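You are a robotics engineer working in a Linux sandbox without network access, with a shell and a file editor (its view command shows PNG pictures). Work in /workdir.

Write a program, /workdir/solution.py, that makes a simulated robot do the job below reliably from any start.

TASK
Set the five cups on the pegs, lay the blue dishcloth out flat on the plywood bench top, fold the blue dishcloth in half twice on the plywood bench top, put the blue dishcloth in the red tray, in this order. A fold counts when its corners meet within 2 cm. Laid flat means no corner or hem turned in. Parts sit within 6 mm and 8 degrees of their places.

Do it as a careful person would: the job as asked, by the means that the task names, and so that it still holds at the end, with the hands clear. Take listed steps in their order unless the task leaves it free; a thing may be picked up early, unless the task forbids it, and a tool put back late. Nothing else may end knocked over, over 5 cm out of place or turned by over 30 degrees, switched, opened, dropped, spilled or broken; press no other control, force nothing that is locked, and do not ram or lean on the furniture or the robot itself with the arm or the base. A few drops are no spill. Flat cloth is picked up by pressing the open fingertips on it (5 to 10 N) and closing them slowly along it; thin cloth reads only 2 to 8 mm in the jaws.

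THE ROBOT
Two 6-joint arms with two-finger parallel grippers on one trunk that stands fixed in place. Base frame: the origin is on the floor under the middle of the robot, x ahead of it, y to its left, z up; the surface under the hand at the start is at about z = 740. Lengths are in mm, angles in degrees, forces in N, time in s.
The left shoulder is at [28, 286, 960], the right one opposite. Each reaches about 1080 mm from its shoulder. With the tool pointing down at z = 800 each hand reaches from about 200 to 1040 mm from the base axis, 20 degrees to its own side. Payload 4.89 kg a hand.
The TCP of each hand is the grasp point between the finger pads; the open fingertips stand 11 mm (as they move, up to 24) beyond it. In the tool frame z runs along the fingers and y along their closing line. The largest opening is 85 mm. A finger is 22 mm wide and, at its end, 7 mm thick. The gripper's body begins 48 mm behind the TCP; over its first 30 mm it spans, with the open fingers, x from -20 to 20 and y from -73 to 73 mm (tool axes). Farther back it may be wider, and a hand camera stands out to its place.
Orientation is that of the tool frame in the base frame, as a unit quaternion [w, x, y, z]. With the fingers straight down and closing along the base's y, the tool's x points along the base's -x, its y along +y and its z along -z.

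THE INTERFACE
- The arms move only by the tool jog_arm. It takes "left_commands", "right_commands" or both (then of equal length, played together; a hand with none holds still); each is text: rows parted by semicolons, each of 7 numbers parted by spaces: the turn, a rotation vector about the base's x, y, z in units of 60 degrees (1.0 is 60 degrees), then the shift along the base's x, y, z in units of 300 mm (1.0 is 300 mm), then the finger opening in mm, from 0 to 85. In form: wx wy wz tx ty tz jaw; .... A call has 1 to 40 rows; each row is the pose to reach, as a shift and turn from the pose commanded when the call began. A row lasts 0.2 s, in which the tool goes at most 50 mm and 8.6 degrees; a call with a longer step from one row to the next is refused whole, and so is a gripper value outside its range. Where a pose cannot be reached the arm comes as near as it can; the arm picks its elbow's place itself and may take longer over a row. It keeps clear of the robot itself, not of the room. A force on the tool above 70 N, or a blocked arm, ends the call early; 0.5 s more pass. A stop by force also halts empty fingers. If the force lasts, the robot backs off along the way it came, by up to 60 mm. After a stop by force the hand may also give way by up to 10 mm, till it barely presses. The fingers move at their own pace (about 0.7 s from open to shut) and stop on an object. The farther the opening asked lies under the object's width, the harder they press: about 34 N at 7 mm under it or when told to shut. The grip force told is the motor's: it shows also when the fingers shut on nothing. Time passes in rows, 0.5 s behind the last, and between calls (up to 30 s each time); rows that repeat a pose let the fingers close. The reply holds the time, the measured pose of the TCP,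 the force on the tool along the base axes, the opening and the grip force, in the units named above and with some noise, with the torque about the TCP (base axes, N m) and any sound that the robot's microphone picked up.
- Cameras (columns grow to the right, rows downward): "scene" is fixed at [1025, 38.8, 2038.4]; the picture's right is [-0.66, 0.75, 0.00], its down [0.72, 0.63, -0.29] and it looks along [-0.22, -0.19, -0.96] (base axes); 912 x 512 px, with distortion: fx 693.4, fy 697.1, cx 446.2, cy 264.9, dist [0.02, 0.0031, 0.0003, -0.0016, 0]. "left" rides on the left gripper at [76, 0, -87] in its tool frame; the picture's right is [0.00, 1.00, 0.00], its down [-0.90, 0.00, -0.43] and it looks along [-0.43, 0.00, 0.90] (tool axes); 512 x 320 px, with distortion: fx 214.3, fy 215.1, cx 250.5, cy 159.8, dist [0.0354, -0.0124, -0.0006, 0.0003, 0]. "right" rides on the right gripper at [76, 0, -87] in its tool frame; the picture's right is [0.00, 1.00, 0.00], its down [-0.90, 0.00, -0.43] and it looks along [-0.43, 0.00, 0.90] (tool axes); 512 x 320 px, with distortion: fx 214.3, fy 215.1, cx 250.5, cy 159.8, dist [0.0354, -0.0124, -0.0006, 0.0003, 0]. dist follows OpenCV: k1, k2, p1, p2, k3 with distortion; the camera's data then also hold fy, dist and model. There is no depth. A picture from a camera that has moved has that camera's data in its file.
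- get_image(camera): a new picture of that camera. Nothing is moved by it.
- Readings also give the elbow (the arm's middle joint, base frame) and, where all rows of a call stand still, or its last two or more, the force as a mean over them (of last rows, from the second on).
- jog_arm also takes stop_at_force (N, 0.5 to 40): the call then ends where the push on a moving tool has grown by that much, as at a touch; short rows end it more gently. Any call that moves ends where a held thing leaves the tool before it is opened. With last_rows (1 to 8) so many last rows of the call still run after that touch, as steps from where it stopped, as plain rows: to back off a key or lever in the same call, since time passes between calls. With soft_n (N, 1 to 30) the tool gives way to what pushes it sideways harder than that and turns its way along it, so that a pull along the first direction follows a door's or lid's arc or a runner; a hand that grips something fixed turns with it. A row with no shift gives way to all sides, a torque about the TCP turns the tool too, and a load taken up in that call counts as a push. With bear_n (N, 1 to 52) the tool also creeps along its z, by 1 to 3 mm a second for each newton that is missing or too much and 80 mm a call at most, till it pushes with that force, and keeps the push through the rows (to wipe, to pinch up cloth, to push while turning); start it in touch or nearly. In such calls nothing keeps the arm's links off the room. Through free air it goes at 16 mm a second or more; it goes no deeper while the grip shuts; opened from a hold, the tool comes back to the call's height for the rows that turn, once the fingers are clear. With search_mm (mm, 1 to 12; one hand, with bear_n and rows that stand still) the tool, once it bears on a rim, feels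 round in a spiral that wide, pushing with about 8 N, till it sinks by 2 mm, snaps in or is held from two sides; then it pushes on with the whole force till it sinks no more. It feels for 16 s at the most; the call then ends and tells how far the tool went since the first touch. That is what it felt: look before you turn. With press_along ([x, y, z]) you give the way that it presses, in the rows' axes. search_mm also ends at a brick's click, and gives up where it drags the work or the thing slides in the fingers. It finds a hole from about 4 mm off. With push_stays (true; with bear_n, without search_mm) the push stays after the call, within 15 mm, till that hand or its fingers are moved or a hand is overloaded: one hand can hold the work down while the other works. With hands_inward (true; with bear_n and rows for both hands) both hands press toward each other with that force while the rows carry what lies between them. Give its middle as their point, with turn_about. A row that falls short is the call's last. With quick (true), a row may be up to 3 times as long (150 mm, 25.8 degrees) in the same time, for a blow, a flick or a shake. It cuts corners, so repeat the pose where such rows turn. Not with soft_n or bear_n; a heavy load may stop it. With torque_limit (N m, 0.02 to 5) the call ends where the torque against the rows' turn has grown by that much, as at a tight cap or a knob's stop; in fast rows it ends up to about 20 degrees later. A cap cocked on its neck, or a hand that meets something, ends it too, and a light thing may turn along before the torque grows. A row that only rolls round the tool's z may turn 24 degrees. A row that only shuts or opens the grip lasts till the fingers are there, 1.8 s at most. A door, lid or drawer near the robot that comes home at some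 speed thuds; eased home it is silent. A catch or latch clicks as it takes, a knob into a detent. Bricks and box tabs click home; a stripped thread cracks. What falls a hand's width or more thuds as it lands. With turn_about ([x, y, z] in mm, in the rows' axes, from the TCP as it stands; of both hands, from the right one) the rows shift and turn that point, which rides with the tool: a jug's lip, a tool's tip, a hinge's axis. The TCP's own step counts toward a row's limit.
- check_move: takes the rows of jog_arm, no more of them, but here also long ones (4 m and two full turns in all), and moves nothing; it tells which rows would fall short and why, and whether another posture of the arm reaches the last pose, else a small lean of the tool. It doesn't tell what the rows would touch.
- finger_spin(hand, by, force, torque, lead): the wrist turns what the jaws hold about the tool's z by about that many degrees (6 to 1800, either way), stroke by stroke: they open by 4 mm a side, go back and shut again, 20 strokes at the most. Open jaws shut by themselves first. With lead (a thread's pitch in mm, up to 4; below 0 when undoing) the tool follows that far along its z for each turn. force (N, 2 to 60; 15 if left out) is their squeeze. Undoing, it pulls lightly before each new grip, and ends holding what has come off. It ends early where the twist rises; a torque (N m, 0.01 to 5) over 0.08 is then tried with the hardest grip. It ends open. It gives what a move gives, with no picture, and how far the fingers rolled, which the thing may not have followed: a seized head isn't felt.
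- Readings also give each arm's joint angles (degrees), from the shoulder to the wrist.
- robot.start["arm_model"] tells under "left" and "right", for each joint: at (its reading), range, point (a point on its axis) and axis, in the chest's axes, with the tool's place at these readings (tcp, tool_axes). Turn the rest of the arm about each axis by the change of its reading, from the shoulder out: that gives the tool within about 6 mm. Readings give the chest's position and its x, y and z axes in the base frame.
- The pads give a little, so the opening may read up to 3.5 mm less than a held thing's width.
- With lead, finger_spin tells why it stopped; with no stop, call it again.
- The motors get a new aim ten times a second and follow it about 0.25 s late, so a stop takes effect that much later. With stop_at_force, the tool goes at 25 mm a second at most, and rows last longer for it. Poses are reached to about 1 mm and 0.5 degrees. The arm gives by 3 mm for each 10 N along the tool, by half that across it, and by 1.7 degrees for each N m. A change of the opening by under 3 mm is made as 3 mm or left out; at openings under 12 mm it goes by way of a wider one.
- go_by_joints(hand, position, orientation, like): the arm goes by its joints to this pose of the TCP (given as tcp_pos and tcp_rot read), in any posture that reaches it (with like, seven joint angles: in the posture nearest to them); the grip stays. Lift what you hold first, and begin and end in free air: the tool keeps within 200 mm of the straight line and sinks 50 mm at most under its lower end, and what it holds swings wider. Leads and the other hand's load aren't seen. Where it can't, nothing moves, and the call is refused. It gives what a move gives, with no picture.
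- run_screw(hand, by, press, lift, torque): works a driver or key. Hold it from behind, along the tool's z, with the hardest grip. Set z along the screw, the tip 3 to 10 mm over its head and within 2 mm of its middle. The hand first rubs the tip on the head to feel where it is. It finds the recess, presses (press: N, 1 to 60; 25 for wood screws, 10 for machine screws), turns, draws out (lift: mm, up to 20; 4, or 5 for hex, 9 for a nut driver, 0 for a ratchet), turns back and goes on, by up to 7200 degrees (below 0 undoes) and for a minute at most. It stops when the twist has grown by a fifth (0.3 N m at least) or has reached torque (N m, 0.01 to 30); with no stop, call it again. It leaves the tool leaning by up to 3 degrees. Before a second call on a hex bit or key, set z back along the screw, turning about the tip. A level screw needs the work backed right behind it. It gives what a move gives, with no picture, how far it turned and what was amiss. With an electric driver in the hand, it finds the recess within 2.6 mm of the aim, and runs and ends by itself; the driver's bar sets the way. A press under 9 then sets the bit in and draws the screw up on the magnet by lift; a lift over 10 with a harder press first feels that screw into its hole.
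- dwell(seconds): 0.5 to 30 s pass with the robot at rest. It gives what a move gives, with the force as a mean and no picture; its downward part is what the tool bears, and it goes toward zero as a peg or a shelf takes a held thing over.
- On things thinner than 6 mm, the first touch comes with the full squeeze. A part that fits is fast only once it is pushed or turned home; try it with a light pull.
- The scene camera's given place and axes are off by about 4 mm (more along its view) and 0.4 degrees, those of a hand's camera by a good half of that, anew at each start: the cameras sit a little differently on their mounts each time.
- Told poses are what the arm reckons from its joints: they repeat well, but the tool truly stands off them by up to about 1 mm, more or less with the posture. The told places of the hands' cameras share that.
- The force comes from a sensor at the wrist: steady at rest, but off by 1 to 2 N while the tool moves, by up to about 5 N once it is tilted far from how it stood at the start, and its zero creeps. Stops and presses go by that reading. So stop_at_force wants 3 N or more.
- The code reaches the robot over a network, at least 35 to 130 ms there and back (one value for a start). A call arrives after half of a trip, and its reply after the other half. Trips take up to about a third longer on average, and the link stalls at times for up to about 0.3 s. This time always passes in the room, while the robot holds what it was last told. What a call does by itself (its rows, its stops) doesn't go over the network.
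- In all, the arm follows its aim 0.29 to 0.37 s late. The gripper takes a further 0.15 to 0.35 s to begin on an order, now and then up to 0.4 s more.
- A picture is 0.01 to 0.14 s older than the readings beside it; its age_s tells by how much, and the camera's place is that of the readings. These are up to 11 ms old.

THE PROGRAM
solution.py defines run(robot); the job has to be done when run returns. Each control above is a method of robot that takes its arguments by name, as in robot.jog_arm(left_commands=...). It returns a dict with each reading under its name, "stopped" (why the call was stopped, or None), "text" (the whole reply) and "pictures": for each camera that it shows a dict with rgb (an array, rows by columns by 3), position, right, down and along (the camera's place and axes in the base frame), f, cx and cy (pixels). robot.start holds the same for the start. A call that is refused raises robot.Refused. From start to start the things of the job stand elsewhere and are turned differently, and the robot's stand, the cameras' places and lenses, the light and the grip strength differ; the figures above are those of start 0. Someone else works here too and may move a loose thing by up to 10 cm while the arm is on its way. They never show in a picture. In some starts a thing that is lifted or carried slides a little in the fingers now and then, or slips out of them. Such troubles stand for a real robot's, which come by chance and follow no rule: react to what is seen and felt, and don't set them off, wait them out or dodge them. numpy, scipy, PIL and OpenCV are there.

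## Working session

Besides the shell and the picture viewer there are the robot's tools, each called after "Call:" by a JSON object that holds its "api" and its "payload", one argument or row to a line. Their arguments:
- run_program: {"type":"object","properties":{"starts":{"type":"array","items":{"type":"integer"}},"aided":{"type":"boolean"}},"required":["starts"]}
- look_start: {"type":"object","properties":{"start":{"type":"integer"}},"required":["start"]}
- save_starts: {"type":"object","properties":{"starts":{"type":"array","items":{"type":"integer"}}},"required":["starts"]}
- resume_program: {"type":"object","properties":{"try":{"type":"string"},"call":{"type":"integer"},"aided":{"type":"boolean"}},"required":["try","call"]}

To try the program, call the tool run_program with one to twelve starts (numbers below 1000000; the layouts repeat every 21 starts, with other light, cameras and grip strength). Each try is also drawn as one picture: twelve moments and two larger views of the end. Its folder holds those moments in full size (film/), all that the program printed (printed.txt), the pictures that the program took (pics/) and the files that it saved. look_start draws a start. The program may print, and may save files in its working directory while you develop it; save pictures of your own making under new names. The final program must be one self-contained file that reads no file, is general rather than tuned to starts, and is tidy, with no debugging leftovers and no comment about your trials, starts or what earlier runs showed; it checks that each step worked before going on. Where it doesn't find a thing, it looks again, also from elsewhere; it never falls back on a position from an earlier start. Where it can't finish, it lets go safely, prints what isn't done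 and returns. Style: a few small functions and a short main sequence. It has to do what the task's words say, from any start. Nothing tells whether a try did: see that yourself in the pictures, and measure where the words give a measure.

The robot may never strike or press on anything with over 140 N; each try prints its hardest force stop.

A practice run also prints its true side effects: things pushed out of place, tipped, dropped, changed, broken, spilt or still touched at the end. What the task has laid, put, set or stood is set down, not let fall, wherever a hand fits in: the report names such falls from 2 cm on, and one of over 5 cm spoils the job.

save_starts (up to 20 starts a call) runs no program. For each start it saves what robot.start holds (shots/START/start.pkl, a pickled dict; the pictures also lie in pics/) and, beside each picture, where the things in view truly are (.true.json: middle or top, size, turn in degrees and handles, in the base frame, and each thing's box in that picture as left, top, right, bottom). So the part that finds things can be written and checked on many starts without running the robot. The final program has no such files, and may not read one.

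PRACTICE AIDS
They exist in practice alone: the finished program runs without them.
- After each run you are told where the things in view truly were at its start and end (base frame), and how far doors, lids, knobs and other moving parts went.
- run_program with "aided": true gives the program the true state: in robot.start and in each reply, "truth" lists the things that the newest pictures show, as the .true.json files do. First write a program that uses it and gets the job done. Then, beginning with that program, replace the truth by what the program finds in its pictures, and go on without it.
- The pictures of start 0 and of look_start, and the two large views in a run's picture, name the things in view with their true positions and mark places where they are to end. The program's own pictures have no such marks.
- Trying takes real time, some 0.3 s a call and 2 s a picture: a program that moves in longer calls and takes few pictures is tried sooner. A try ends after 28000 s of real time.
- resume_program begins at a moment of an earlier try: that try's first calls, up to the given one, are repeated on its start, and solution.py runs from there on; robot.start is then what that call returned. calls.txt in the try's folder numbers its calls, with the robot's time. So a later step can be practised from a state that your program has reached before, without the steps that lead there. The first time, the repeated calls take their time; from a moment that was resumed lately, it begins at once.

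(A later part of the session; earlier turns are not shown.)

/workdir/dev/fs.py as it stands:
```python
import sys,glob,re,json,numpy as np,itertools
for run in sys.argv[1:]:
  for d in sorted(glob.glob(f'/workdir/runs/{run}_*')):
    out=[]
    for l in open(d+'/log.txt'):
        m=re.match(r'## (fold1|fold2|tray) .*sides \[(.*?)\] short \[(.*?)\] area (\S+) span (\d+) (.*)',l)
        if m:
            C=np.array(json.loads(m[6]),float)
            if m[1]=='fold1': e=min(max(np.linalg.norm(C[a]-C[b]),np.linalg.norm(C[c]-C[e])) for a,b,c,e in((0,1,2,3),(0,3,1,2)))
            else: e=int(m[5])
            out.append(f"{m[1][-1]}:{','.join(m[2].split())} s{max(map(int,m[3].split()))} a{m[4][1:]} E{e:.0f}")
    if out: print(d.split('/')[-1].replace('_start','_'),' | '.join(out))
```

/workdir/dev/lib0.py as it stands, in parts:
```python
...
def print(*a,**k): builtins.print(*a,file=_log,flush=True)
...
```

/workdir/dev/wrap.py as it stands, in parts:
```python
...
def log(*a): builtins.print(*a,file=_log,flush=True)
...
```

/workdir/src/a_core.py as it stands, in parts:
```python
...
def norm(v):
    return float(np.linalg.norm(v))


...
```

```bash
cd /workdir; ls runs/054_start125 | head; grep -n "SLIPPED\|^!!" runs/05[0-4]*/log.txt | cut -c1-160 | tail -60; cat dev/wrap.py | head -80
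```

```text
calls.txt
film
film.png
log.txt
pics
printed.txt
solution.py
truths.json
v01.png
v02.png
runs/053_start110/log.txt:1200:SLIPPED smooth 964 37.8 1.6
runs/053_start110/log.txt:1315:SLIPPED fold 1056 26.5 27.3
runs/053_start110/log.txt:1377:SLIPPED fold 1104 1.6 29.6
runs/053_start110/log.txt:1646:SLIPPED draw_over_edge 1303 0.0 3.5
runs/053_start110/log.txt:1983:SLIPPED fold 1571 2.0 28.5
runs/053_start110/log.txt:2045:SLIPPED fold 1619 2.0 28.9
runs/053_start116/log.txt:169:SLIPPED smooth 144 2.0 29.6
runs/053_start116/log.txt:259:SLIPPED smooth 212 1.6 30.0
runs/053_start116/log.txt:311:SLIPPED smooth 252 1.6 39.4
runs/053_start116/log.txt:501:SLIPPED fold 395 2.3 37.8
runs/053_start116/log.txt:834:SLIPPED smooth 645 1.6 37.1
runs/053_start116/log.txt:1053:SLIPPED fold 810 1.6 28.5
runs/053_start116/log.txt:1123:SLIPPED fold 866 1.6 33.1
runs/053_start51/log.txt:305:SLIPPED draw_over_edge 253 2.3 0.0
runs/053_start51/log.txt:484:SLIPPED smooth 399 27.3 36.8
runs/053_start51/log.txt:536:SLIPPED smooth 439 37.2 2.1
runs/053_start51/log.txt:626:SLIPPED smooth 507 30.9 1.7
runs/053_start51/log.txt:670:SLIPPED smooth 539 27.3 34.9
runs/053_start51/log.txt:821:SLIPPED fold 647 27.3 37.6
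runs/053_start51/log.txt:883:SLIPPED fold 695 1.7 27.3
runs/053_start51/log.txt:945:SLIPPED smooth 743 30.0 2.1
runs/053_start51/log.txt:1006:SLIPPED fold 791 26.9 37.2
runs/053_start51/log.txt:1068:SLIPPED fold 839 27.3 36.8
runs/053_start51/log.txt:1130:SLIPPED smooth 887 31.3 1.7
runs/053_start51/log.txt:1246:SLIPPED fold 979 27.3 31.9
runs/053_start65/log.txt:480:SLIPPED fold 398 1.6 37.1
runs/053_start65/log.txt:639:SLIPPED draw_over_edge 515 3.5 0.3
runs/053_start65/log.txt:912:SLIPPED lay_in_tray 729 5.1 41.6
runs/054_start120/log.txt:35:!! moved cup drainer [730.0, -165.0, 761.0] [734.0, -166.0, 762.0] seen at 33
runs/054_start120/log.txt:51:!! moved cup drainer [734.0, -166.0, 762.0] [738.0, -168.0, 761.0] seen at 47
runs/054_start120/log.txt:78:!! moved cup drainer [738.0, -168.0, 761.0] [743.0, -167.0, 762.0] seen at 71
runs/054_start120/log.txt:353:!! moved folded yellow t-shirt [749.0, -1040.0, 750.0] [751.0, -1043.0, 771.0] seen at 286
runs/054_start120/log.txt:355:!! moved folded yellow t-shirt [751.0, -1043.0, 771.0] [749.0, -1040.0, 750.0] seen at 287
runs/054_start120/log.txt:356:!! moved folded yellow t-shirt [749.0, -1040.0, 750.0] [751.0, -1043.0, 771.0] seen at 287
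runs/054_start120/log.txt:361:!! moved folded yellow t-shirt [751.0, -1043.0, 771.0] [749.0, -1040.0, 750.0] seen at 289
runs/054_start120/log.txt:362:!! moved folded yellow t-shirt [749.0, -1040.0, 750.0] [751.0, -1043.0, 771.0] seen at 289
runs/054_start121/log.txt:294:!! moved folded yellow t-shirt [749.0, -1040.0, 750.0] [751.0, -1043.0, 771.0] seen at 244
runs/054_start121/log.txt:296:!! moved folded yellow t-shirt [751.0, -1043.0, 771.0] [749.0, -1040.0, 750.0] seen at 245
runs/054_start121/log.txt:297:!! moved folded yellow t-shirt [749.0, -1040.0, 750.0] [751.0, -1043.0, 771.0] seen at 245
runs/054_start121/log.txt:302:!! moved folded yellow t-shirt [751.0, -1043.0, 771.0] [749.0, -1040.0, 750.0] seen at 247
runs/054_start121/log.txt:303:!! moved folded yellow t-shirt [749.0, -1040.0, 750.0] [751.0, -1043.0, 771.0] seen at 247
runs/054_start122/log.txt:88:!! moved cup drainer [712.0, -234.0, 761.0] [714.0, -178.0, 761.0] seen at 82
runs/054_start122/log.txt:1081:!! moved cup drainer [714.0, -178.0, 761.0] [713.0, -233.0, 761.0] seen at 851
runs/054_start123/log.txt:92:!! moved cup drainer [720.0, -157.0, 761.0] [717.0, -155.0, 761.0] seen at 86
runs/054_start124/log.txt:178:SLIPPED draw_over_edge 152 2.8 1.0
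runs/054_start124/log.txt:478:SLIPPED draw_over_edge 397 0.0 3.5
runs/054_start124/log.txt:681:!! moved folded yellow t-shirt [749.0, -1040.0, 750.0] [751.0, -1043.0, 771.0] seen at 566
runs/054_start124/log.txt:959:!! moved folded yellow t-shirt [751.0, -1043.0, 771.0] [749.0, -1040.0, 750.0] seen at 792
runs/054_start125/log.txt:175:SLIPPED draw_over_edge 144 0.3 2.7
runs/054_start125/log.txt:677:SLIPPED draw_over_edge 542 3.2 0.0
runs/054_start125/log.txt:1057:SLIPPED draw_over_edge 845 0.0 0.9
runs/054_start126/log.txt:5:!! moved cup drainer [729.0, -135.0, 761.0] [711.0, -204.0, 761.0] seen at 5
runs/054_start126/log.txt:91:!! moved cup drainer [711.0, -204.0, 761.0] [711.0, -140.0, 761.0] seen at 84
runs/054_start126/log.txt:363:!! moved folded yellow t-shirt [749.0, -1040.0, 750.0] [751.0, -1043.0, 771.0] seen at 294
runs/054_start126/log.txt:504:!! moved folded yellow t-shirt [751.0, -1043.0, 771.0] [749.0, -1040.0, 750.0] seen at 409
runs/054_start126/log.txt:587:!! moved folded yellow t-shirt [749.0, -1040.0, 750.0] [751.0, -1043.0, 771.0] seen at 476
runs/054_start126/log.txt:798:!! moved folded yellow t-shirt [751.0, -1043.0, 771.0] [749.0, -1040.0, 750.0] seen at 646
runs/054_start126/log.txt:799:!! moved folded yellow t-shirt [749.0, -1040.0, 750.0] [751.0, -1043.0, 771.0] seen at 646
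runs/054_start126/log.txt:874:SLIPPED draw_over_edge 705 0.0 3.0
runs/054_start126/log.txt:1364:!! moved cup drainer [711.0, -140.0, 761.0] [712.0, -204.0, 761.0] seen at 1090


# ---- dev wrapper
import builtins, json, time, traceback
np.set_printoptions(precision=1,suppress=True,linewidth=200)
_log=open('log.txt','w'); _truths={}
def log(*a): builtins.print(*a,file=_log,flush=True)
class Spy:
    def __init__(s,r): s.r=r; s.start=r.start; s.Refused=r.Refused; s.n=0; s.t=r.start.get('time',0); s.cloth=None; s.was={}
    def jog_arm(s,**k):
        s.n+=1; r=s.r.jog_arm(**k); s.t=r['time']
        for h in ('left','right'):
            if h+'_commands' in k:
                log(f"  j{s.n} t={r['time']:.0f} {h[0]} {r[h+'_tcp_pos']} gap={r[h+'_finger_gap']} g={r[h+'_gripper_force']} F={r[h+'_wrist_force']}",str(r['stopped'] or '')[:70],*['!!'+t[-110:] for t in r['text'].split('\n') if 'out of reach' in t and h in t[:6]])
        return r
    def get_image(s,**k):
        s.n+=1; r=s.r.get_image(**k); _truths[s.n]=[t for t in r.get('truth',[]) if 'dish' in t['name'] or 'dosing' in t['name'] or 'drainer' in t['name']]
        c=[t for t in r.get('truth',[]) if 'dish' in t['name']]
        if c: s.cloth=c[0]
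        for t in r.get('truth',[]):
            if 'centre' in t and not any(w in t['name'] for w in('dish','dosing')):
                o=s.was.setdefault(t['name'],t['centre'])
                if 3<np.linalg.norm(np.subtract(o,t['centre']))<120: log('!! moved',t['name'],o,t['centre'],'seen at',s.n); s.was[t['name']]=t['centre']
        log(f"  p{s.n} {k['camera']}",*([[[int(v) for v in q] for q in c[0]['own_corners']],c[0]['lies_open'],int(c[0]['top_z'])] if c and s.verbose else []))
        return r
    verbose=False
    def __getattr__(s,n): return getattr(s.r,n)
def dev(f):
    def run(robot):
        spy=Spy(robot); t0=time.time()
        try: f(spy)
        except Exception: log(traceback.format_exc()); builtins.print(traceback.format_exc()[-400:])
        json.dump(_truths,open('truths.json','w')); log('real',round(time.time()-t0),'robot',spy.t)
    return run
```

View /workdir/runs/054_start125/film.png

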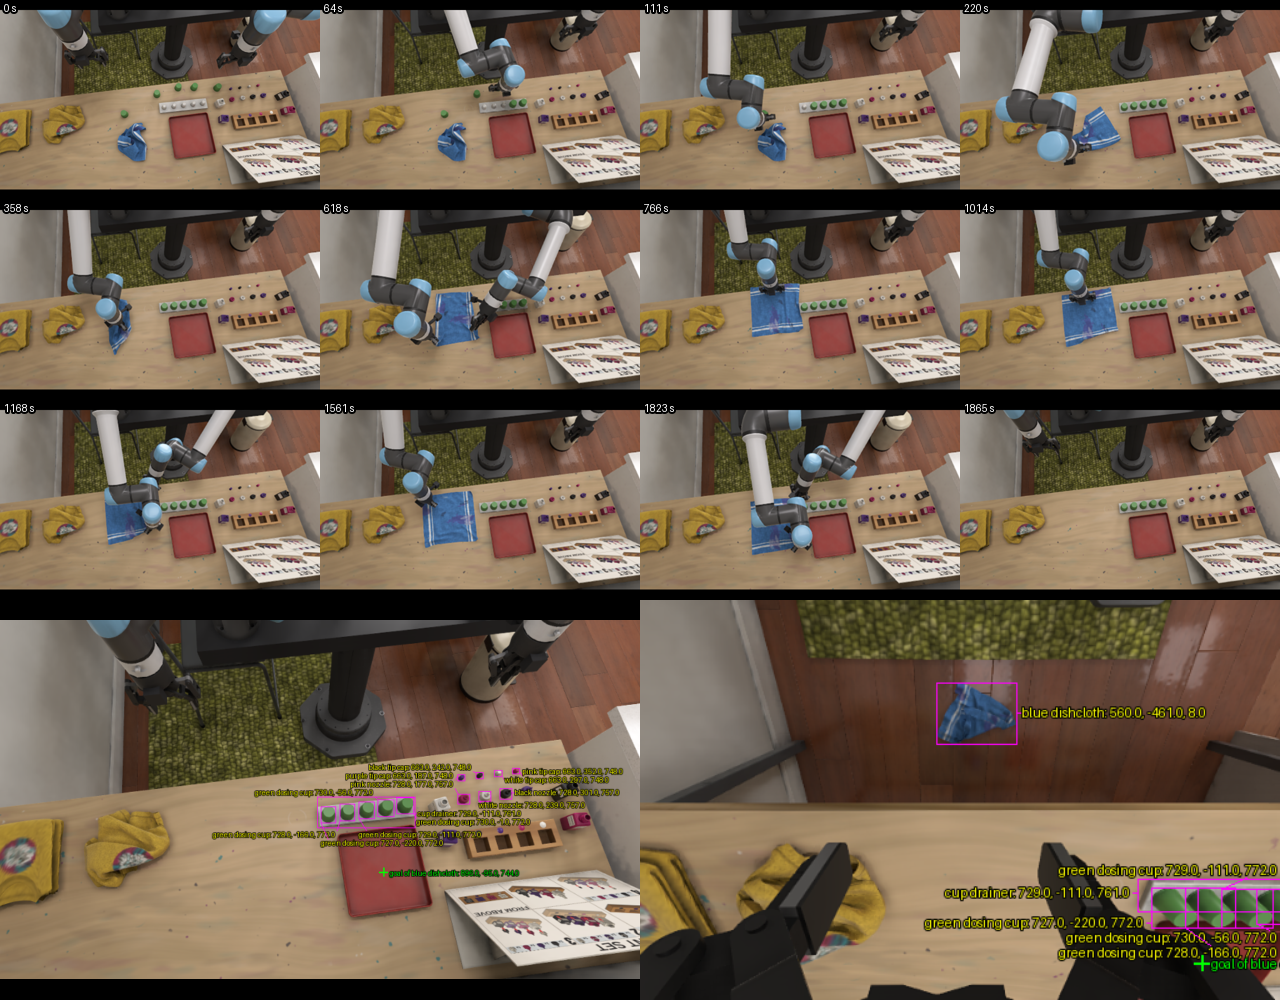

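```bash
cd /workdir; cat runs/054_start125/printed.txt | tail; tail -30 runs/054_start125/log.txt | cut -c1-200; grep -n " 84[3-7]\b\|^84[3-7]" runs/054_start125/calls.txt | cut -c1-300; cat dev/m5.py; cat dev/common.py
```

```text
Stopped: the dishcloth was not found.
Not done: laying the dishcloth out flat, the first fold, the second fold, putting the dishcloth in the tray.
  j844 t=1823 l [675.0, -254.3, 775.9] gap=2.0 g=22.9 F=[1.1, -0.7, -1.3] 
  j844 t=1823 r [914.4, -268.6, 773.3] gap=2.0 g=37.4 F=[0.2, -0.5, 0.4] 
  j845 t=1828 l [616.9, -291.8, 1062.2] gap=0.0 g=8.6 F=[0.5, -0.3, -1.1] stopped in row 23 (left hand): the held thing left the tool; the comma
  j845 t=1828 r [622.9, -525.2, 1063.8] gap=0.9 g=39.3 F=[0.0, -0.7, -0.2] stopped in row 23 (left hand): the held thing left the tool; the comma
SLIPPED draw_over_edge 845 0.0 0.9
  j846 t=1830 l [616.7, -291.8, 1062.1] gap=21.9 g=0.1 F=[1.0, 0.0, -1.2] 
  j846 t=1830 r [623.0, -525.1, 1063.7] gap=21.6 g=0.0 F=[0.1, -0.9, 0.3] 
  j847 t=1832 l [616.6, -291.9, 1131.9] gap=21.9 g=0.2 F=[0.5, -0.6, -1.0] 
  j847 t=1832 r [622.6, -525.1, 1133.5] gap=21.6 g=0.0 F=[-0.3, -0.3, -0.2] 
  j848 t=1836 l [500.2, 230.7, 983.7] gap=21.9 g=0.2 F=[1.2, -0.2, -0.3] 
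  j849 t=1838 r [723.6, -420.6, 939.0] gap=85.2 g=0.1 F=[-0.4, -0.8, -0.6] 
  p850 right
  j851 t=1840 r [480.4, -560.4, 983.5] gap=85.2 g=0.0 F=[0.4, -0.4, -0.3] 
  p852 scene
  j853 t=1844 r [776.1, -219.5, 989.3] gap=85.2 g=0.0 F=[-0.7, -1.2, 0.2] 
  p854 right
  j855 t=1845 r [893.7, -152.0, 994.1] gap=85.2 g=0.0 F=[-0.1, -0.5, 0.1] 
  p856 right
  j857 t=1848 r [901.0, -448.9, 994.5] gap=85.2 g=0.0 F=[-0.4, -0.7, 0.0] 
  p858 right
  j859 t=1850 r [756.4, -480.0, 989.7] gap=85.2 g=0.0 F=[-0.1, -0.6, 0.0] 
  p860 right
  j861 t=1853 r [748.8, 25.3, 990.8] gap=85.2 g=0.2 F=[-0.5, -0.8, -0.1] 
  p862 right
  j863 t=1858 r [480.0, -560.1, 983.9] gap=85.2 g=0.1 F=[0.0, -0.6, 0.2] 
  p864 scene
  j865 t=1861 r [775.8, -113.3, 838.6] gap=85.2 g=0.1 F=[-0.5, -0.7, 0.5] 
  p866 right
  j867 t=1865 r [479.6, -560.9, 984.2] gap=85.2 g=0.1 F=[0.3, -0.5, 0.1] 
real 1879 robot 1865.4
392:392 843.8 s jog_arm
393:393 845.8 s jog_arm
394:394 845.9 s get_image
843:843 1821.6 s jog_arm
844:844 1822.6 s jog_arm
845:845 1827.8 s jog_arm
846:846 1829.9 s jog_arm
847:847 1831.9 s jog_arm
run=dev(run)
def show(c,name,pts=(),C=None):
    pl=c.plan; im=pl.rgb.copy()
    im[c.mask&~(cv2.erode(c.mask.astype(np.uint8),np.ones((3,3)))>0)]=(255,255,0)
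    def ix(q): i=(np.array(q[:2])-pl.low)/pl.cell; return int(i[1]),int(i[0])
    for q in pts: cv2.circle(im,ix(q),4,(0,255,0),1)
    for k,q in enumerate(C if C is not None else []): cv2.circle(im,ix(q),2,(255,0,0),-1)
    j,i=ix(c.middle); r=int(210/pl.cell); im=cv2.copyMakeBorder(im,r,r,r,r,0)[i:i+2*r,j:j+2*r]
    show.n=getattr(show,'n',0)+1; im=cv2.resize(np.ascontiguousarray(im[::-1,::-1,::-1]),(280,280),interpolation=cv2.INTER_AREA); cv2.putText(im,name,(3,14),0,0.45,(255,255,255),1)
    cv2.imwrite(f'v{show.n:02d}.png',im)

def MID(rig): rig.picture('scene')
def S(rig,c,name,pts=()):
    if not rig.robot.cloth: show(c,name,pts); log('##',name,rig.robot.n,'sides',sides_of(c.corners()).astype(int)); return
    t=rig.robot.cloth; show(c,name+' %.2f'%t['lies_open'],pts,t['own_corners'])
    log('##',name,rig.robot.n,'open',t['lies_open'],'top',int(t['top_z']-740),'sides',sides_of(c.corners()).astype(int),'short',c.shortfalls().round().astype(int),'area %.2f'%(c.area/SIDE**2),'span',int(max(norm(np.subtract(a,b)) for a in t['own_corners'] for b in t['own_corners'])),str([[int(v) for v in (q[0],q[1],q[2]-740)] for q in t['own_corners']]).replace(', ',','))
def PICS(rig): rig.picture('left'); rig.picture('right')
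def CORN(rig): return str([[int(v) for v in (q[0],q[1],q[2]-740)] for q in rig.robot.cloth['own_corners']]).replace(', ',',') if rig.robot.cloth else ''
VARIANT=[0]
```

```bash
cd /workdir; grep -n "^##\|^corners\|^nipped\|^bottom\|^held\|^curl" runs/054_start126/log.txt | tail -22 | cut -c1-230; cat dev/v.py; python3 dev/v.py 054 -8 0 126 2>&1 | tail -2
```

```text
1124:## left 905 open 0.98 top 17 sides [295 294 298 295] short [2 8 4 1] area 1.02 span 413 [[622,-296,1],[630,-576,17],[914,-589,11],[913,-306,15]]
1162:## brush 933 open 0.97 top 17 sides [290 289 289 293] short [5 1 2 1] area 1.00 span 411 [[917,-310,1],[637,-314,17],[621,-596,8],[905,-600,11]]
1181:curl [ 910.4 -606.9] 320 [[918,-311,1],[637,-313,17],[621,-596,8],[908,-601,11]]
1184:curl [ 916.5 -313.3] 297 [[918,-311,1],[637,-313,17],[621,-596,8],[908,-601,11]]
1187:curl [ 622.5 -308. ] 364 [[918,-311,1],[637,-313,17],[621,-596,8],[908,-601,11]]
1190:curl [ 618.5 -598.8] 327 [[918,-311,1],[637,-313,17],[621,-596,8],[908,-601,11]]
1191:## flat 957 open 0.97 top 17 sides [290 292 293 294] short [6 2 1 1] area 1.01 span 411 [[918,-311,1],[637,-313,17],[621,-596,8],[908,-601,11]]
1200:corners [ 572.2 -314.6  567.6 -602.5] bite [3.3 5.7] [[853,-306,1],[572,-315,17],[568,-602,6],[854,-591,11]]
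1223:corners [ 569.8 -314.   563.  -600.5] bite [6.1 9.4] [[852,-306,1],[570,-314,17],[563,-599,3],[850,-591,11]]
1233:nipped 1.9 1.5 [[852,-306,1],[574,-318,4],[564,-598,7],[848,-593,11]]
1240:bottom [ 600.9 -295.2] [ 587.9 -586.2] [[599,-296,9],[696,-322,92],[691,-593,102],[586,-585,1]]
1244:held [[590,-292,9],[612,-305,18],[596,-580,24],[588,-585,1]]
1254:## fold1 1006 open 0.5 top 15 sides [297 145 297 143] short [5 1 2 1] area 0.52 span 292 [[590,-293,8],[611,-303,15],[591,-583,12],[588,-585,1]]
1267:## swung 1018 open 0.51 top 14 sides [146 297 145 301] short [1 1 1 0] area 0.53 span 294 [[606,-462,9],[617,-441,14],[898,-463,10],[900,-467,1]]
1276:corners [ 559.4 -320.5  561.4 -466.6] bite [10.7  9.8] [[560,-464,-2],[570,-442,12],[853,-461,10],[855,-464,1]]
1286:nipped 3.0 3.0 [[562,-464,8],[571,-444,2],[851,-462,10],[853,-465,1]]
1293:bottom [ 611.9 -314.5] [ 613.9 -462.5] [[691,-459,101],[695,-444,85],[614,-462,1],[609,-449,13]]
1297:held [[618,-458,28],[625,-440,18],[614,-462,1],[608,-449,11]]
1305:## fold2 1043 open 0.27 top 22 sides [148 154 152 146] short [2 4 3 2] area 0.27 span 29 [[611,-458,18],[623,-439,18],[614,-462,1],[607,-451,7]]
1320:corners [ 555.3 -317.4  556.5 -460.5] bite [14.3 13.7] [[556,-459,9],[569,-439,14],[566,-461,-11],[553,-450,-1]]
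1330:nipped 4.8 4.8 [[558,-460,15],[570,-440,6],[562,-459,10],[553,-450,10]]
1344:## tray 1071 open 0.27 top 21 sides [150 155 155 149] short [2 5 3 3] area 0.28 span 29 [[823,-162,21],[837,-146,21],[823,-167,5],[817,-158,11]]
# v.py RUN [cols] : montage of the saved views, one start a row
import sys,glob,cv2,numpy as np
run=sys.argv[1]; first=int(sys.argv[2]) if len(sys.argv)>2 else 0; last=int(sys.argv[3]) if len(sys.argv)>3 else 99; rows=[]
only=sys.argv[4].split(',') if len(sys.argv)>4 else None
for d in sorted(glob.glob(f'/workdir/runs/{run}_*')):
    if only and d.split('start')[-1] not in only: continue
    ims=[cv2.imread(f) for f in sorted(glob.glob(d+'/v[0-9]*.png'))][first:last]
    if not ims: continue
    cv2.putText(ims[0],d.split('start')[-1],(3,272),0,0.7,(0,0,255),2)
    for k in range(0,len(ims),7): rows.append(np.hstack(ims[k:k+7]))
W=max(r.shape[1] for r in rows)
if W<=980 and len(rows)>2:
    rows=[cv2.copyMakeBorder(r,0,0,0,W-r.shape[1]+4,0) for r in rows]; n=max(1,2000//(W+4)); rows=[np.hstack(rows[k:k+n]) for k in range(0,len(rows),n)]; W=max(r.shape[1] for r in rows)
cv2.imwrite('/workdir/dev/z.png',np.vstack([cv2.copyMakeBorder(r,0,2,0,W-r.shape[1],0) for r in rows]))
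    W=max(r.shape[1] for r in rows)
ValueError: max() iterable argument is empty
```

```bash
cd /workdir; for s in 126 125; do grep "^## brush\|^## face\|^## left\|^curl" runs/054_start$s/log.txt | awk '/^curl/{printf "%s ", $(NF-1); next} {printf "\n%s", $0}' | sed -E 's/open //; s/ area [0-9.]+ span [0-9]+//; s/ top [0-9]+//' | cut -c1-190; echo; done
```

```text
## left 187 0.64 sides [241 227 223 253] short [6 3 5 9] [[611,-370,7],[803,-317,3],[817,-532,10],[633,-547,6]]
## face 215 0.83 sides [297 238 293 237] short [2 2 4 1] [[811,-321,4],[844,-566,23],[602,-612,1],[607,-316,5]]
## brush 256 1.0 sides [292 293 292 300] short [ 2  2 23  4] [[892,-312,12],[862,-563,1],[599,-600,1],[600,-307,4]]285 278 349 346 
## face 280 1.0 sides [293 295 292 296] short [ 3  1 23  1] [[935,-355,13],[907,-603,1],[639,-640,1],[644,-345,4]]
## brush 321 1.0 sides [297 287 295 300] short [ 2  2 21  8] [[893,-311,13],[864,-566,1],[604,-603,1],[601,-307,5]]300 281 371 337 
## left 347 0.99 sides [293 296 289 296] short [ 1  1 23  5] [[937,-354,13],[908,-604,1],[641,-640,1],[646,-345,5]]
## brush 369 0.99 sides [297 295 290 291] short [ 0  2 22  1] [[895,-313,13],[865,-567,1],[597,-597,1],[605,-300,5]]280 287 401 357 
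## face 395 0.99 sides [295 294 289 292] short [ 2  1 22  2] [[930,-350,13],[901,-601,1],[634,-636,1],[641,-340,5]]
## brush 436 1.0 sides [297 291 292 295] short [ 2  2 20  1] [[894,-310,13],[865,-567,1],[603,-602,1],[601,-305,4]]289 273 413 360 
## face 462 0.97 sides [295 294 292 291] short [ 2  2 25  2] [[930,-348,13],[905,-600,1],[637,-638,1],[639,-342,4]]
## brush 503 1.0 sides [297 293 296 296] short [ 2  3 23  1] [[891,-314,13],[859,-571,1],[596,-601,1],[600,-305,3]]285 283 337 372 
## left 529 1.0 sides [295 294 289 295] short [ 1  2 23  2] [[928,-355,13],[899,-607,1],[632,-640,1],[638,-344,3]]
## brush 551 1.0 sides [294 297 292 292] short [ 2  1 19  1] [[894,-321,19],[871,-575,1],[593,-598,1],[606,-302,3]]276 291 426 333 
## face 575 1.0 sides [293 297 294 291] short [ 1  2 21  2] [[906,-326,15],[871,-586,1],[601,-607,1],[614,-312,3]]
## brush 608 0.99 sides [293 294 291 295] short [ 2  1 19  2] [[883,-321,14],[856,-581,1],[589,-614,1],[589,-320,2]]279 285 432 329 
## face 632 1.0 sides [292 293 289 295] short [ 1  1 20  1] [[916,-359,15],[896,-617,1],[629,-658,1],[623,-362,2]]
## brush 673 1.0 sides [297 289 293 296] short [ 3  2 21  1] [[893,-307,14],[866,-569,1],[603,-603,1],[599,-306,3]]281 299 405 321 
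## left 697 0.99 sides [295 297 293 293] short [ 1  3 21  1] [[900,-314,14],[875,-576,1],[607,-608,1],[606,-312,3]]
## left 820 0.82 sides [264 259 244 283] short [ 4  3 16  7] [[602,-568,1],[830,-501,4],[869,-340,4],[590,-332,3]]
## face 840 0.82 sides [299 232 269 269] short [3 7 3 1] [[604,-302,1],[632,-584,18],[826,-574,13],[846,-320,3]]
## brush 881 0.98 sides [295 293 298 295] short [ 2 11  2 16] [[622,-297,1],[634,-573,12],[912,-587,13],[903,-317,17]]300 371 312 336 
## left 905 0.98 sides [295 294 298 295] short [2 8 4 1] [[622,-296,1],[630,-576,17],[914,-589,11],[913,-306,15]]
## brush 933 0.97 sides [290 289 289 293] short [5 1 2 1] [[917,-310,1],[637,-314,17],[621,-596,8],[905,-600,11]]320 297 364 327 


## left 116 0.47 sides [252  86 205 229] short [1 0 9 5] [[668,-455,12],[627,-512,1],[623,-272,2],[781,-309,2]]
## left 136 0.77 sides [228 294 225 292] short [0 6 3 0] [[615,-443,13],[619,-270,1],[909,-287,14],[883,-447,3]]
## left 260 0.61 sides [187 224 235 246] short [1 5 9 9] [[775,-454,6],[619,-454,21],[598,-280,11],[799,-273,3]]
## left 288 0.75 sides [208 297 237 278] short [1 4 1 0] [[614,-442,9],[640,-285,14],[885,-283,24],[868,-487,2]]
## brush 316 0.94 sides [291 295 278 274] short [2 9 1 1] [[609,-269,1],[879,-293,12],[893,-553,21],[614,-554,17]]307 323 273 304 
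## face 342 0.92 sides [290 296 293 262] short [5 5 3 0] [[658,-233,1],[916,-243,9],[955,-512,11],[665,-519,9]]
## face 413 0.93 sides [289 296 287 266] short [2 3 5 2] [[595,-273,1],[858,-301,10],[884,-563,16],[592,-562,6]]
## left 446 0.92 sides [289 297 288 265] short [1 3 5 1] [[591,-271,1],[855,-296,10],[879,-560,16],[588,-557,7]]
## face 468 0.92 sides [287 305 289 253] short [2 3 9 3] [[588,-283,2],[850,-294,8],[898,-553,13],[603,-567,7]]
## face 501 0.92 sides [289 298 287 264] short [2 4 6 1] [[596,-269,1],[861,-301,7],[881,-561,16],[590,-558,7]]
## left 534 0.95 sides [289 298 287 259] short [2 2 2 3] [[589,-268,1],[856,-296,6],[881,-561,15],[587,-558,6]]
## brush 600 0.97 sides [295 284 281 291] short [ 1 12  5 13] [[892,-568,1],[618,-560,12],[601,-283,13],[880,-297,21]]320 401 289 305 
## face 624 0.98 sides [295 288 290 291] short [1 7 1 1] [[894,-573,1],[612,-566,17],[600,-283,10],[888,-285,14]]
## brush 679 0.97 sides [295 286 291 295] short [ 2 11  2  2] [[878,-587,1],[603,-565,11],[594,-285,9],[883,-296,14]]290 323 320 403 
## left 703 0.98 sides [294 290 290 294] short [2 7 2 1] [[880,-587,1],[598,-570,17],[594,-285,8],[884,-296,14]]
## brush 723 0.95 sides [289 283 280 289] short [5 3 3 2] [[612,-569,1],[623,-285,17],[897,-284,19],[902,-561,4]]297 348 413 
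## left 747 0.98 sides [288 289 288 291] short [6 2 3 1] [[653,-609,1],[662,-324,18],[940,-320,16],[943,-606,5]]
## brush 769 0.98 sides [289 291 288 290] short [2 1 2 1] [[601,-574,1],[611,-291,19],[892,-281,13],[894,-570,5]]286 290 409 
## left 793 0.98 sides [286 293 290 287] short [4 2 4 2] [[653,-624,1],[663,-341,18],[943,-331,14],[947,-622,5]]
## brush 813 0.95 sides [289 272 275 289] short [1 1 5 2] [[613,-266,1],[902,-286,13],[895,-551,23],[613,-561,6]]257 308 285 303 
## left 837 0.96 sides [305 286 292 282] short [15  2  4  4] [[658,-238,1],[937,-249,9],[936,-537,13],[647,-527,7]]
```

```bash
cd /workdir; cat > dev/cu2.py <<'E'
import sys,glob,re,json,numpy as np
rows=[]
for d in sorted(glob.glob('/workdir/runs/054_*')):
    for l in open(d+'/log.txt'):
        m=re.match(r'curl \[(.*?)\] (\d+) (\[\[.*)',l)
        if m:
            c=np.array(m[1].split(),float); T=np.array(json.loads(m[3]),float)
            k=np.argmin(np.linalg.norm(T[:,:2]-c,axis=1)); out=T[k,:2]-T[:,:2].mean(0); out/=np.linalg.norm(out)
            rows.append((int(m[2]),round((c-T[k,:2])@out),int(T[k,2]),d[-3:],'N' if c[0]<750 else 'F'))
rows.sort()
for lo,hi in((0,290),(290,310),(310,330),(330,350),(350,370),(370,500)):
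    print(lo,hi,[f'{r[1]}/{r[2]}{r[4]}' for r in rows if lo<=r[0]<hi])
E
python3 dev/cu2.py; python3 dev/fs.py 054 | cut -c1-200 | head -30
```

```text
0 290 ['-3/6N', '-3/10F', '8/1N', '-2/2F', '-8/8F', '-4/4F', '-6/8F', '-5/9F', '3/5F', '-5/6F', '-8/4F', '0/1N', '1/3N', '1/1N', '-7/1F', '-2/1N', '4/6F', '-9/1F', '0/1N', '5/11F', '-13/1F', '-6/1F', '-3/7F', '-11/1F', '-3/3N', '2/3N', '0/1N', '-3/1F', '-3/6F', '-1/2N', '0/3F', '-1/5N', '2/4F', '-2/3N', '1/1N', '3/1N', '-1/6N', '-2/2N', '-2/3N', '-2/9N', '-1/1N', '-1/1N', '-1/4N', '1/3N', '2/9F', '2/13F', '3/1N', '3/1N', '4/1N', '6/4N', '4/4N', '5/5F', '1/1N', '1/1N', '-2/4N', '-1/1F']
290 310 ['-3/14F', '-1/1F', '3/1N', '0/3F', '-3/1F', '3/5F', '-2/6N', '2/5N', '3/1N', '0/5N', '1/1N', '2/1N', '2/9F', '3/8N', '13/9F', '-3/2F', '3/14F', '-2/1N', '1/1N', '3/7N']
310 330 ['6/11F', '-3/1N', '7/16N', '0/8N', '1/10N', '6/11F', '-2/14F', '-1/2F', '1/14F', '7/9N', '4/5N', '9/17F', '4/8N', '0/15F']
330 350 ['-2/15F', '6/12N', '7/15F', '5/13F', '45/1F', '7/17F', '6/8N', '7/13F', '1/16F', '47/1F']
350 370 ['4/13F', '3/13F', '14/17N', '9/8N']
370 500 ['18/17N', '46/1F', '3/13F', '13/8F', '16/17N', '46/1F', '16/17N', '43/1F', '7/18N', '9/18N', '46/1F', '12/9F', '44/1F', '42/1F']
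054_117 1:292,143,296,143 s2 a.51 E12 | 2:150,152,148,151 s4 a.27 E16 | y:150,150,150,154 s2 a.28 E16
054_118 1:292,146,294,142 s4 a.50 E9 | 2:141,149,151,151 s1 a.27 E10 | y:144,153,152,153 s2 a.27 E8
054_119 1:296,142,299,145 s2 a.52 E5 | 2:151,151,149,148 s4 a.27 E7 | y:153,149,153,151 s4 a.28 E10
054_120 1:290,145,291,145 s5 a.50 E12 | 2:148,144,144,145 s1 a.26 E10 | y:149,142,146,148 s3 a.26 E13
054_121 1:295,142,296,142 s4 a.52 E5 | 2:150,151,150,151 s2 a.27 E11 | y:156,152,149,155 s4 a.28 E12
054_122 1:300,143,299,145 s1 a.54 E15 | 2:152,162,150,146 s4 a.28 E15 | 1:302,146,298,145 s2 a.53 E16 | 2:151,162,154,150 s10 a.29 E19 | 1:294,144,299,150 s3 a.52 E19 | 2:157,147,146,144 s3 a.27 E19 |
054_123 1:299,144,295,144 s4 a.51 E9 | 2:148,153,150,149 s2 a.27 E17 | y:152,148,150,150 s3 a.27 E19
054_124 1:295,143,299,146 s3 a.52 E13 | 2:152,148,146,148 s1 a.27 E17 | y:149,152,151,149 s3 a.27 E13
054_126 1:297,145,297,143 s5 a.52 E24 | 2:148,154,152,146 s4 a.27 E29 | y:150,155,155,149 s5 a.28 E29
```

```bash
cd /workdir; cat dev/f3.py; python3 dev/f3.py 054 | cut -c1-200; cat dev/f4.py; python3 dev/f4.py 054 | cut -c1-200
```

```text
# first fold: where does the error come from
import sys,glob,re,json,numpy as np
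def C(l): return np.array(json.loads(l[l.index('[['):].strip()),float)
f=lambda v:'('+','.join(f'{x:3.0f}' for x in v)+')'
for run in sys.argv[1:]:
  for d in sorted(glob.glob(f'/workdir/runs/{run}_*')):
    A=open(d+'/log.txt').read().split('\n'); L=[l for l in A if re.match('bottom|held|nipped|corners|## (flat|pre1|fold|tray|swung)',l) and '[[' in l]
    for i,l in enumerate(L):
        if not (l.startswith('## flat') and len(L)>i+5 and L[i+3].startswith('bottom') and L[i+4].startswith('held')): continue
        co=[float(x) for x in re.findall(r'-?\d+\.?\d*',L[i+1][:L[i+1].index('[[')])]
        o,n,b,h,e=[C(L[i+k]) for k in (1,2,3,4,5)]
        seen=np.array([float(x) for x in re.findall(r'-?\d+\.?\d*',L[i+3][:L[i+3].index('[[')])]).reshape(2,2)
        top=sorted(np.argsort(-b[:,2])[:2],key=lambda k:-b[k,1]); bot=sorted(np.argsort(b[:,2])[:2],key=lambda k:-b[k,1])
        print(d.split('/')[-1].replace('_start','_').ljust(7),'bite',f(co[4:6]),'oz',f(o[top,2]),'nip',f(n[top[0]]-o[top[0]]),f(n[top[1]]-o[top[1]]),'| seen',f(b[bot,0]-seen[:,0]),'held',*[f(h[top[k]]-h[bot[k]]) for k in (0,1)],'end',*[f(e[top[k]]-e[bot[k]]) for k in (0,1)])
054_117 bite (  7,  7) oz (  0,  2) nip (  0, -2,  7) (  1,  0,  5) | seen ( -2, -2) held (  3, -2, 23) ( 10, -1, 18) end (  3, -1, 12) (  6, -5,  5)
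054_118 bite (  6,  5) oz (-11,-11) nip ( -6, -5, 18) (  4,  3, 16) | seen ( -2, -2) held (  3, -6, 21) ( 12,  0, 15) end (  2, -4,  3) (  9, -3,  0)
054_119 bite (  9,  6) oz ( -5, -3) nip (  0, -2, 15) ( -1,  0, 11) | seen ( -1, -1) held (  1, -1, 25) (  7, -1, 24) end ( -2,  1,  4) (  0, -4,  2)
054_120 bite (  9, 10) oz (  1,  5) nip (  1,  0,  6) (  0, -1,  3) | seen ( -2, -2) held (  4, -2, 21) ( 10, -3, 20) end (  0,  1,  5) (  8, -5,  7)
054_121 bite (  7,  8) oz ( -7,  8) nip ( -3, -4, 14) (  0, -1, -1) | seen ( -3, -3) held (  3, -5, 16) (  7,  3, 23) end ( -1,  0,  2) (  4,  0,  3)
054_122 bite (  6,  9) oz (  5, -2) nip (  1, -2,  2) (  0,  1, 11) | seen ( -0, -0) held (  7, -4, 22) (  4,  1, 25) end (  1, -3, 13) (  3, -3, 14)
054_122 bite (  6,  8) oz (  8, -3) nip ( -1, -2, -2) ( -1,  1, 12) | seen ( -0, -1) held (  5, -4, 22) (  5,  1, 25) end (  4, -1, 14) (  3, -1, 16)
054_123 bite (  8,  7) oz (  2, -7) nip (  1, -1,  6) ( -2,  1, 16) | seen ( -1, -1) held (  2, -1, 22) (  5,  0, 23) end ( -2,  1,  9) (  1, -3,  1)
054_124 bite (  7,  6) oz ( -6,  3) nip ( -3,  0, 13) (  0, -1,  4) | seen ( -1, -1) held (  4, -2, 18) ( 10, -1, 23) end ( -1,  1,  2) (  9, -1,  9)
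# second fold: the four corners about their mean (order: upper outer, upper inner, lower inner, lower outer)
import sys,glob,re,json,numpy as np
def C(l): return np.array(json.loads(l[l.index('[['):].strip()),float)
f=lambda v:'('+','.join(f'{x:3.0f}' for x in v)+')'
R=[];T=[]
for run in sys.argv[1:]:
  for d in sorted(glob.glob(f'/workdir/runs/{run}_*')):
    A=open(d+'/log.txt').read().split('\n'); L=[l for l in A if re.match('bottom|held|nipped|corners|## (flat|fold|tray|swung)',l) and '[[' in l]
    for i,l in enumerate(L):
        if not (l.startswith('## swung') and len(L)>i+5 and L[i+5].startswith('## fold2')): continue
        b1=C(L[max(k for k in range(i) if L[k].startswith('bottom'))]); e=C(L[i+5])
        top=sorted(np.argsort(-b1[:,2])[:2],key=lambda k:-b1[k,1]); bot=sorted(np.argsort(b1[:,2])[:2],key=lambda k:-b1[k,1])
        o=[top[0],bot[0],bot[1],top[1]]; R.append(e[o]-e.mean(0))
        if len(L)>i+8 and L[i+8].startswith('## tray'): t=C(L[i+8]); T.append(t[o]-t.mean(0))
for X in (R,T):
    X=np.array(X); print(len(X),'mean',*[f(v) for v in X.mean(0)],'sd',*[f(v) for v in X.std(0)])
11 mean (  1,  0,  6) ( -1, -3,  2) ( -2,  3, -2) (  2, -1, -6) sd (  3,  5,  2) (  2,  2,  2) (  3,  4,  1) (  2,  4,  2)
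9 mean (  4, -1,  6) ( -1, -2,  2) ( -3,  3, -2) ( -0,  0, -5) sd (  3,  5,  1) (  1,  2,  2) (  2,  3,  1) (  2,  4,  2)
```

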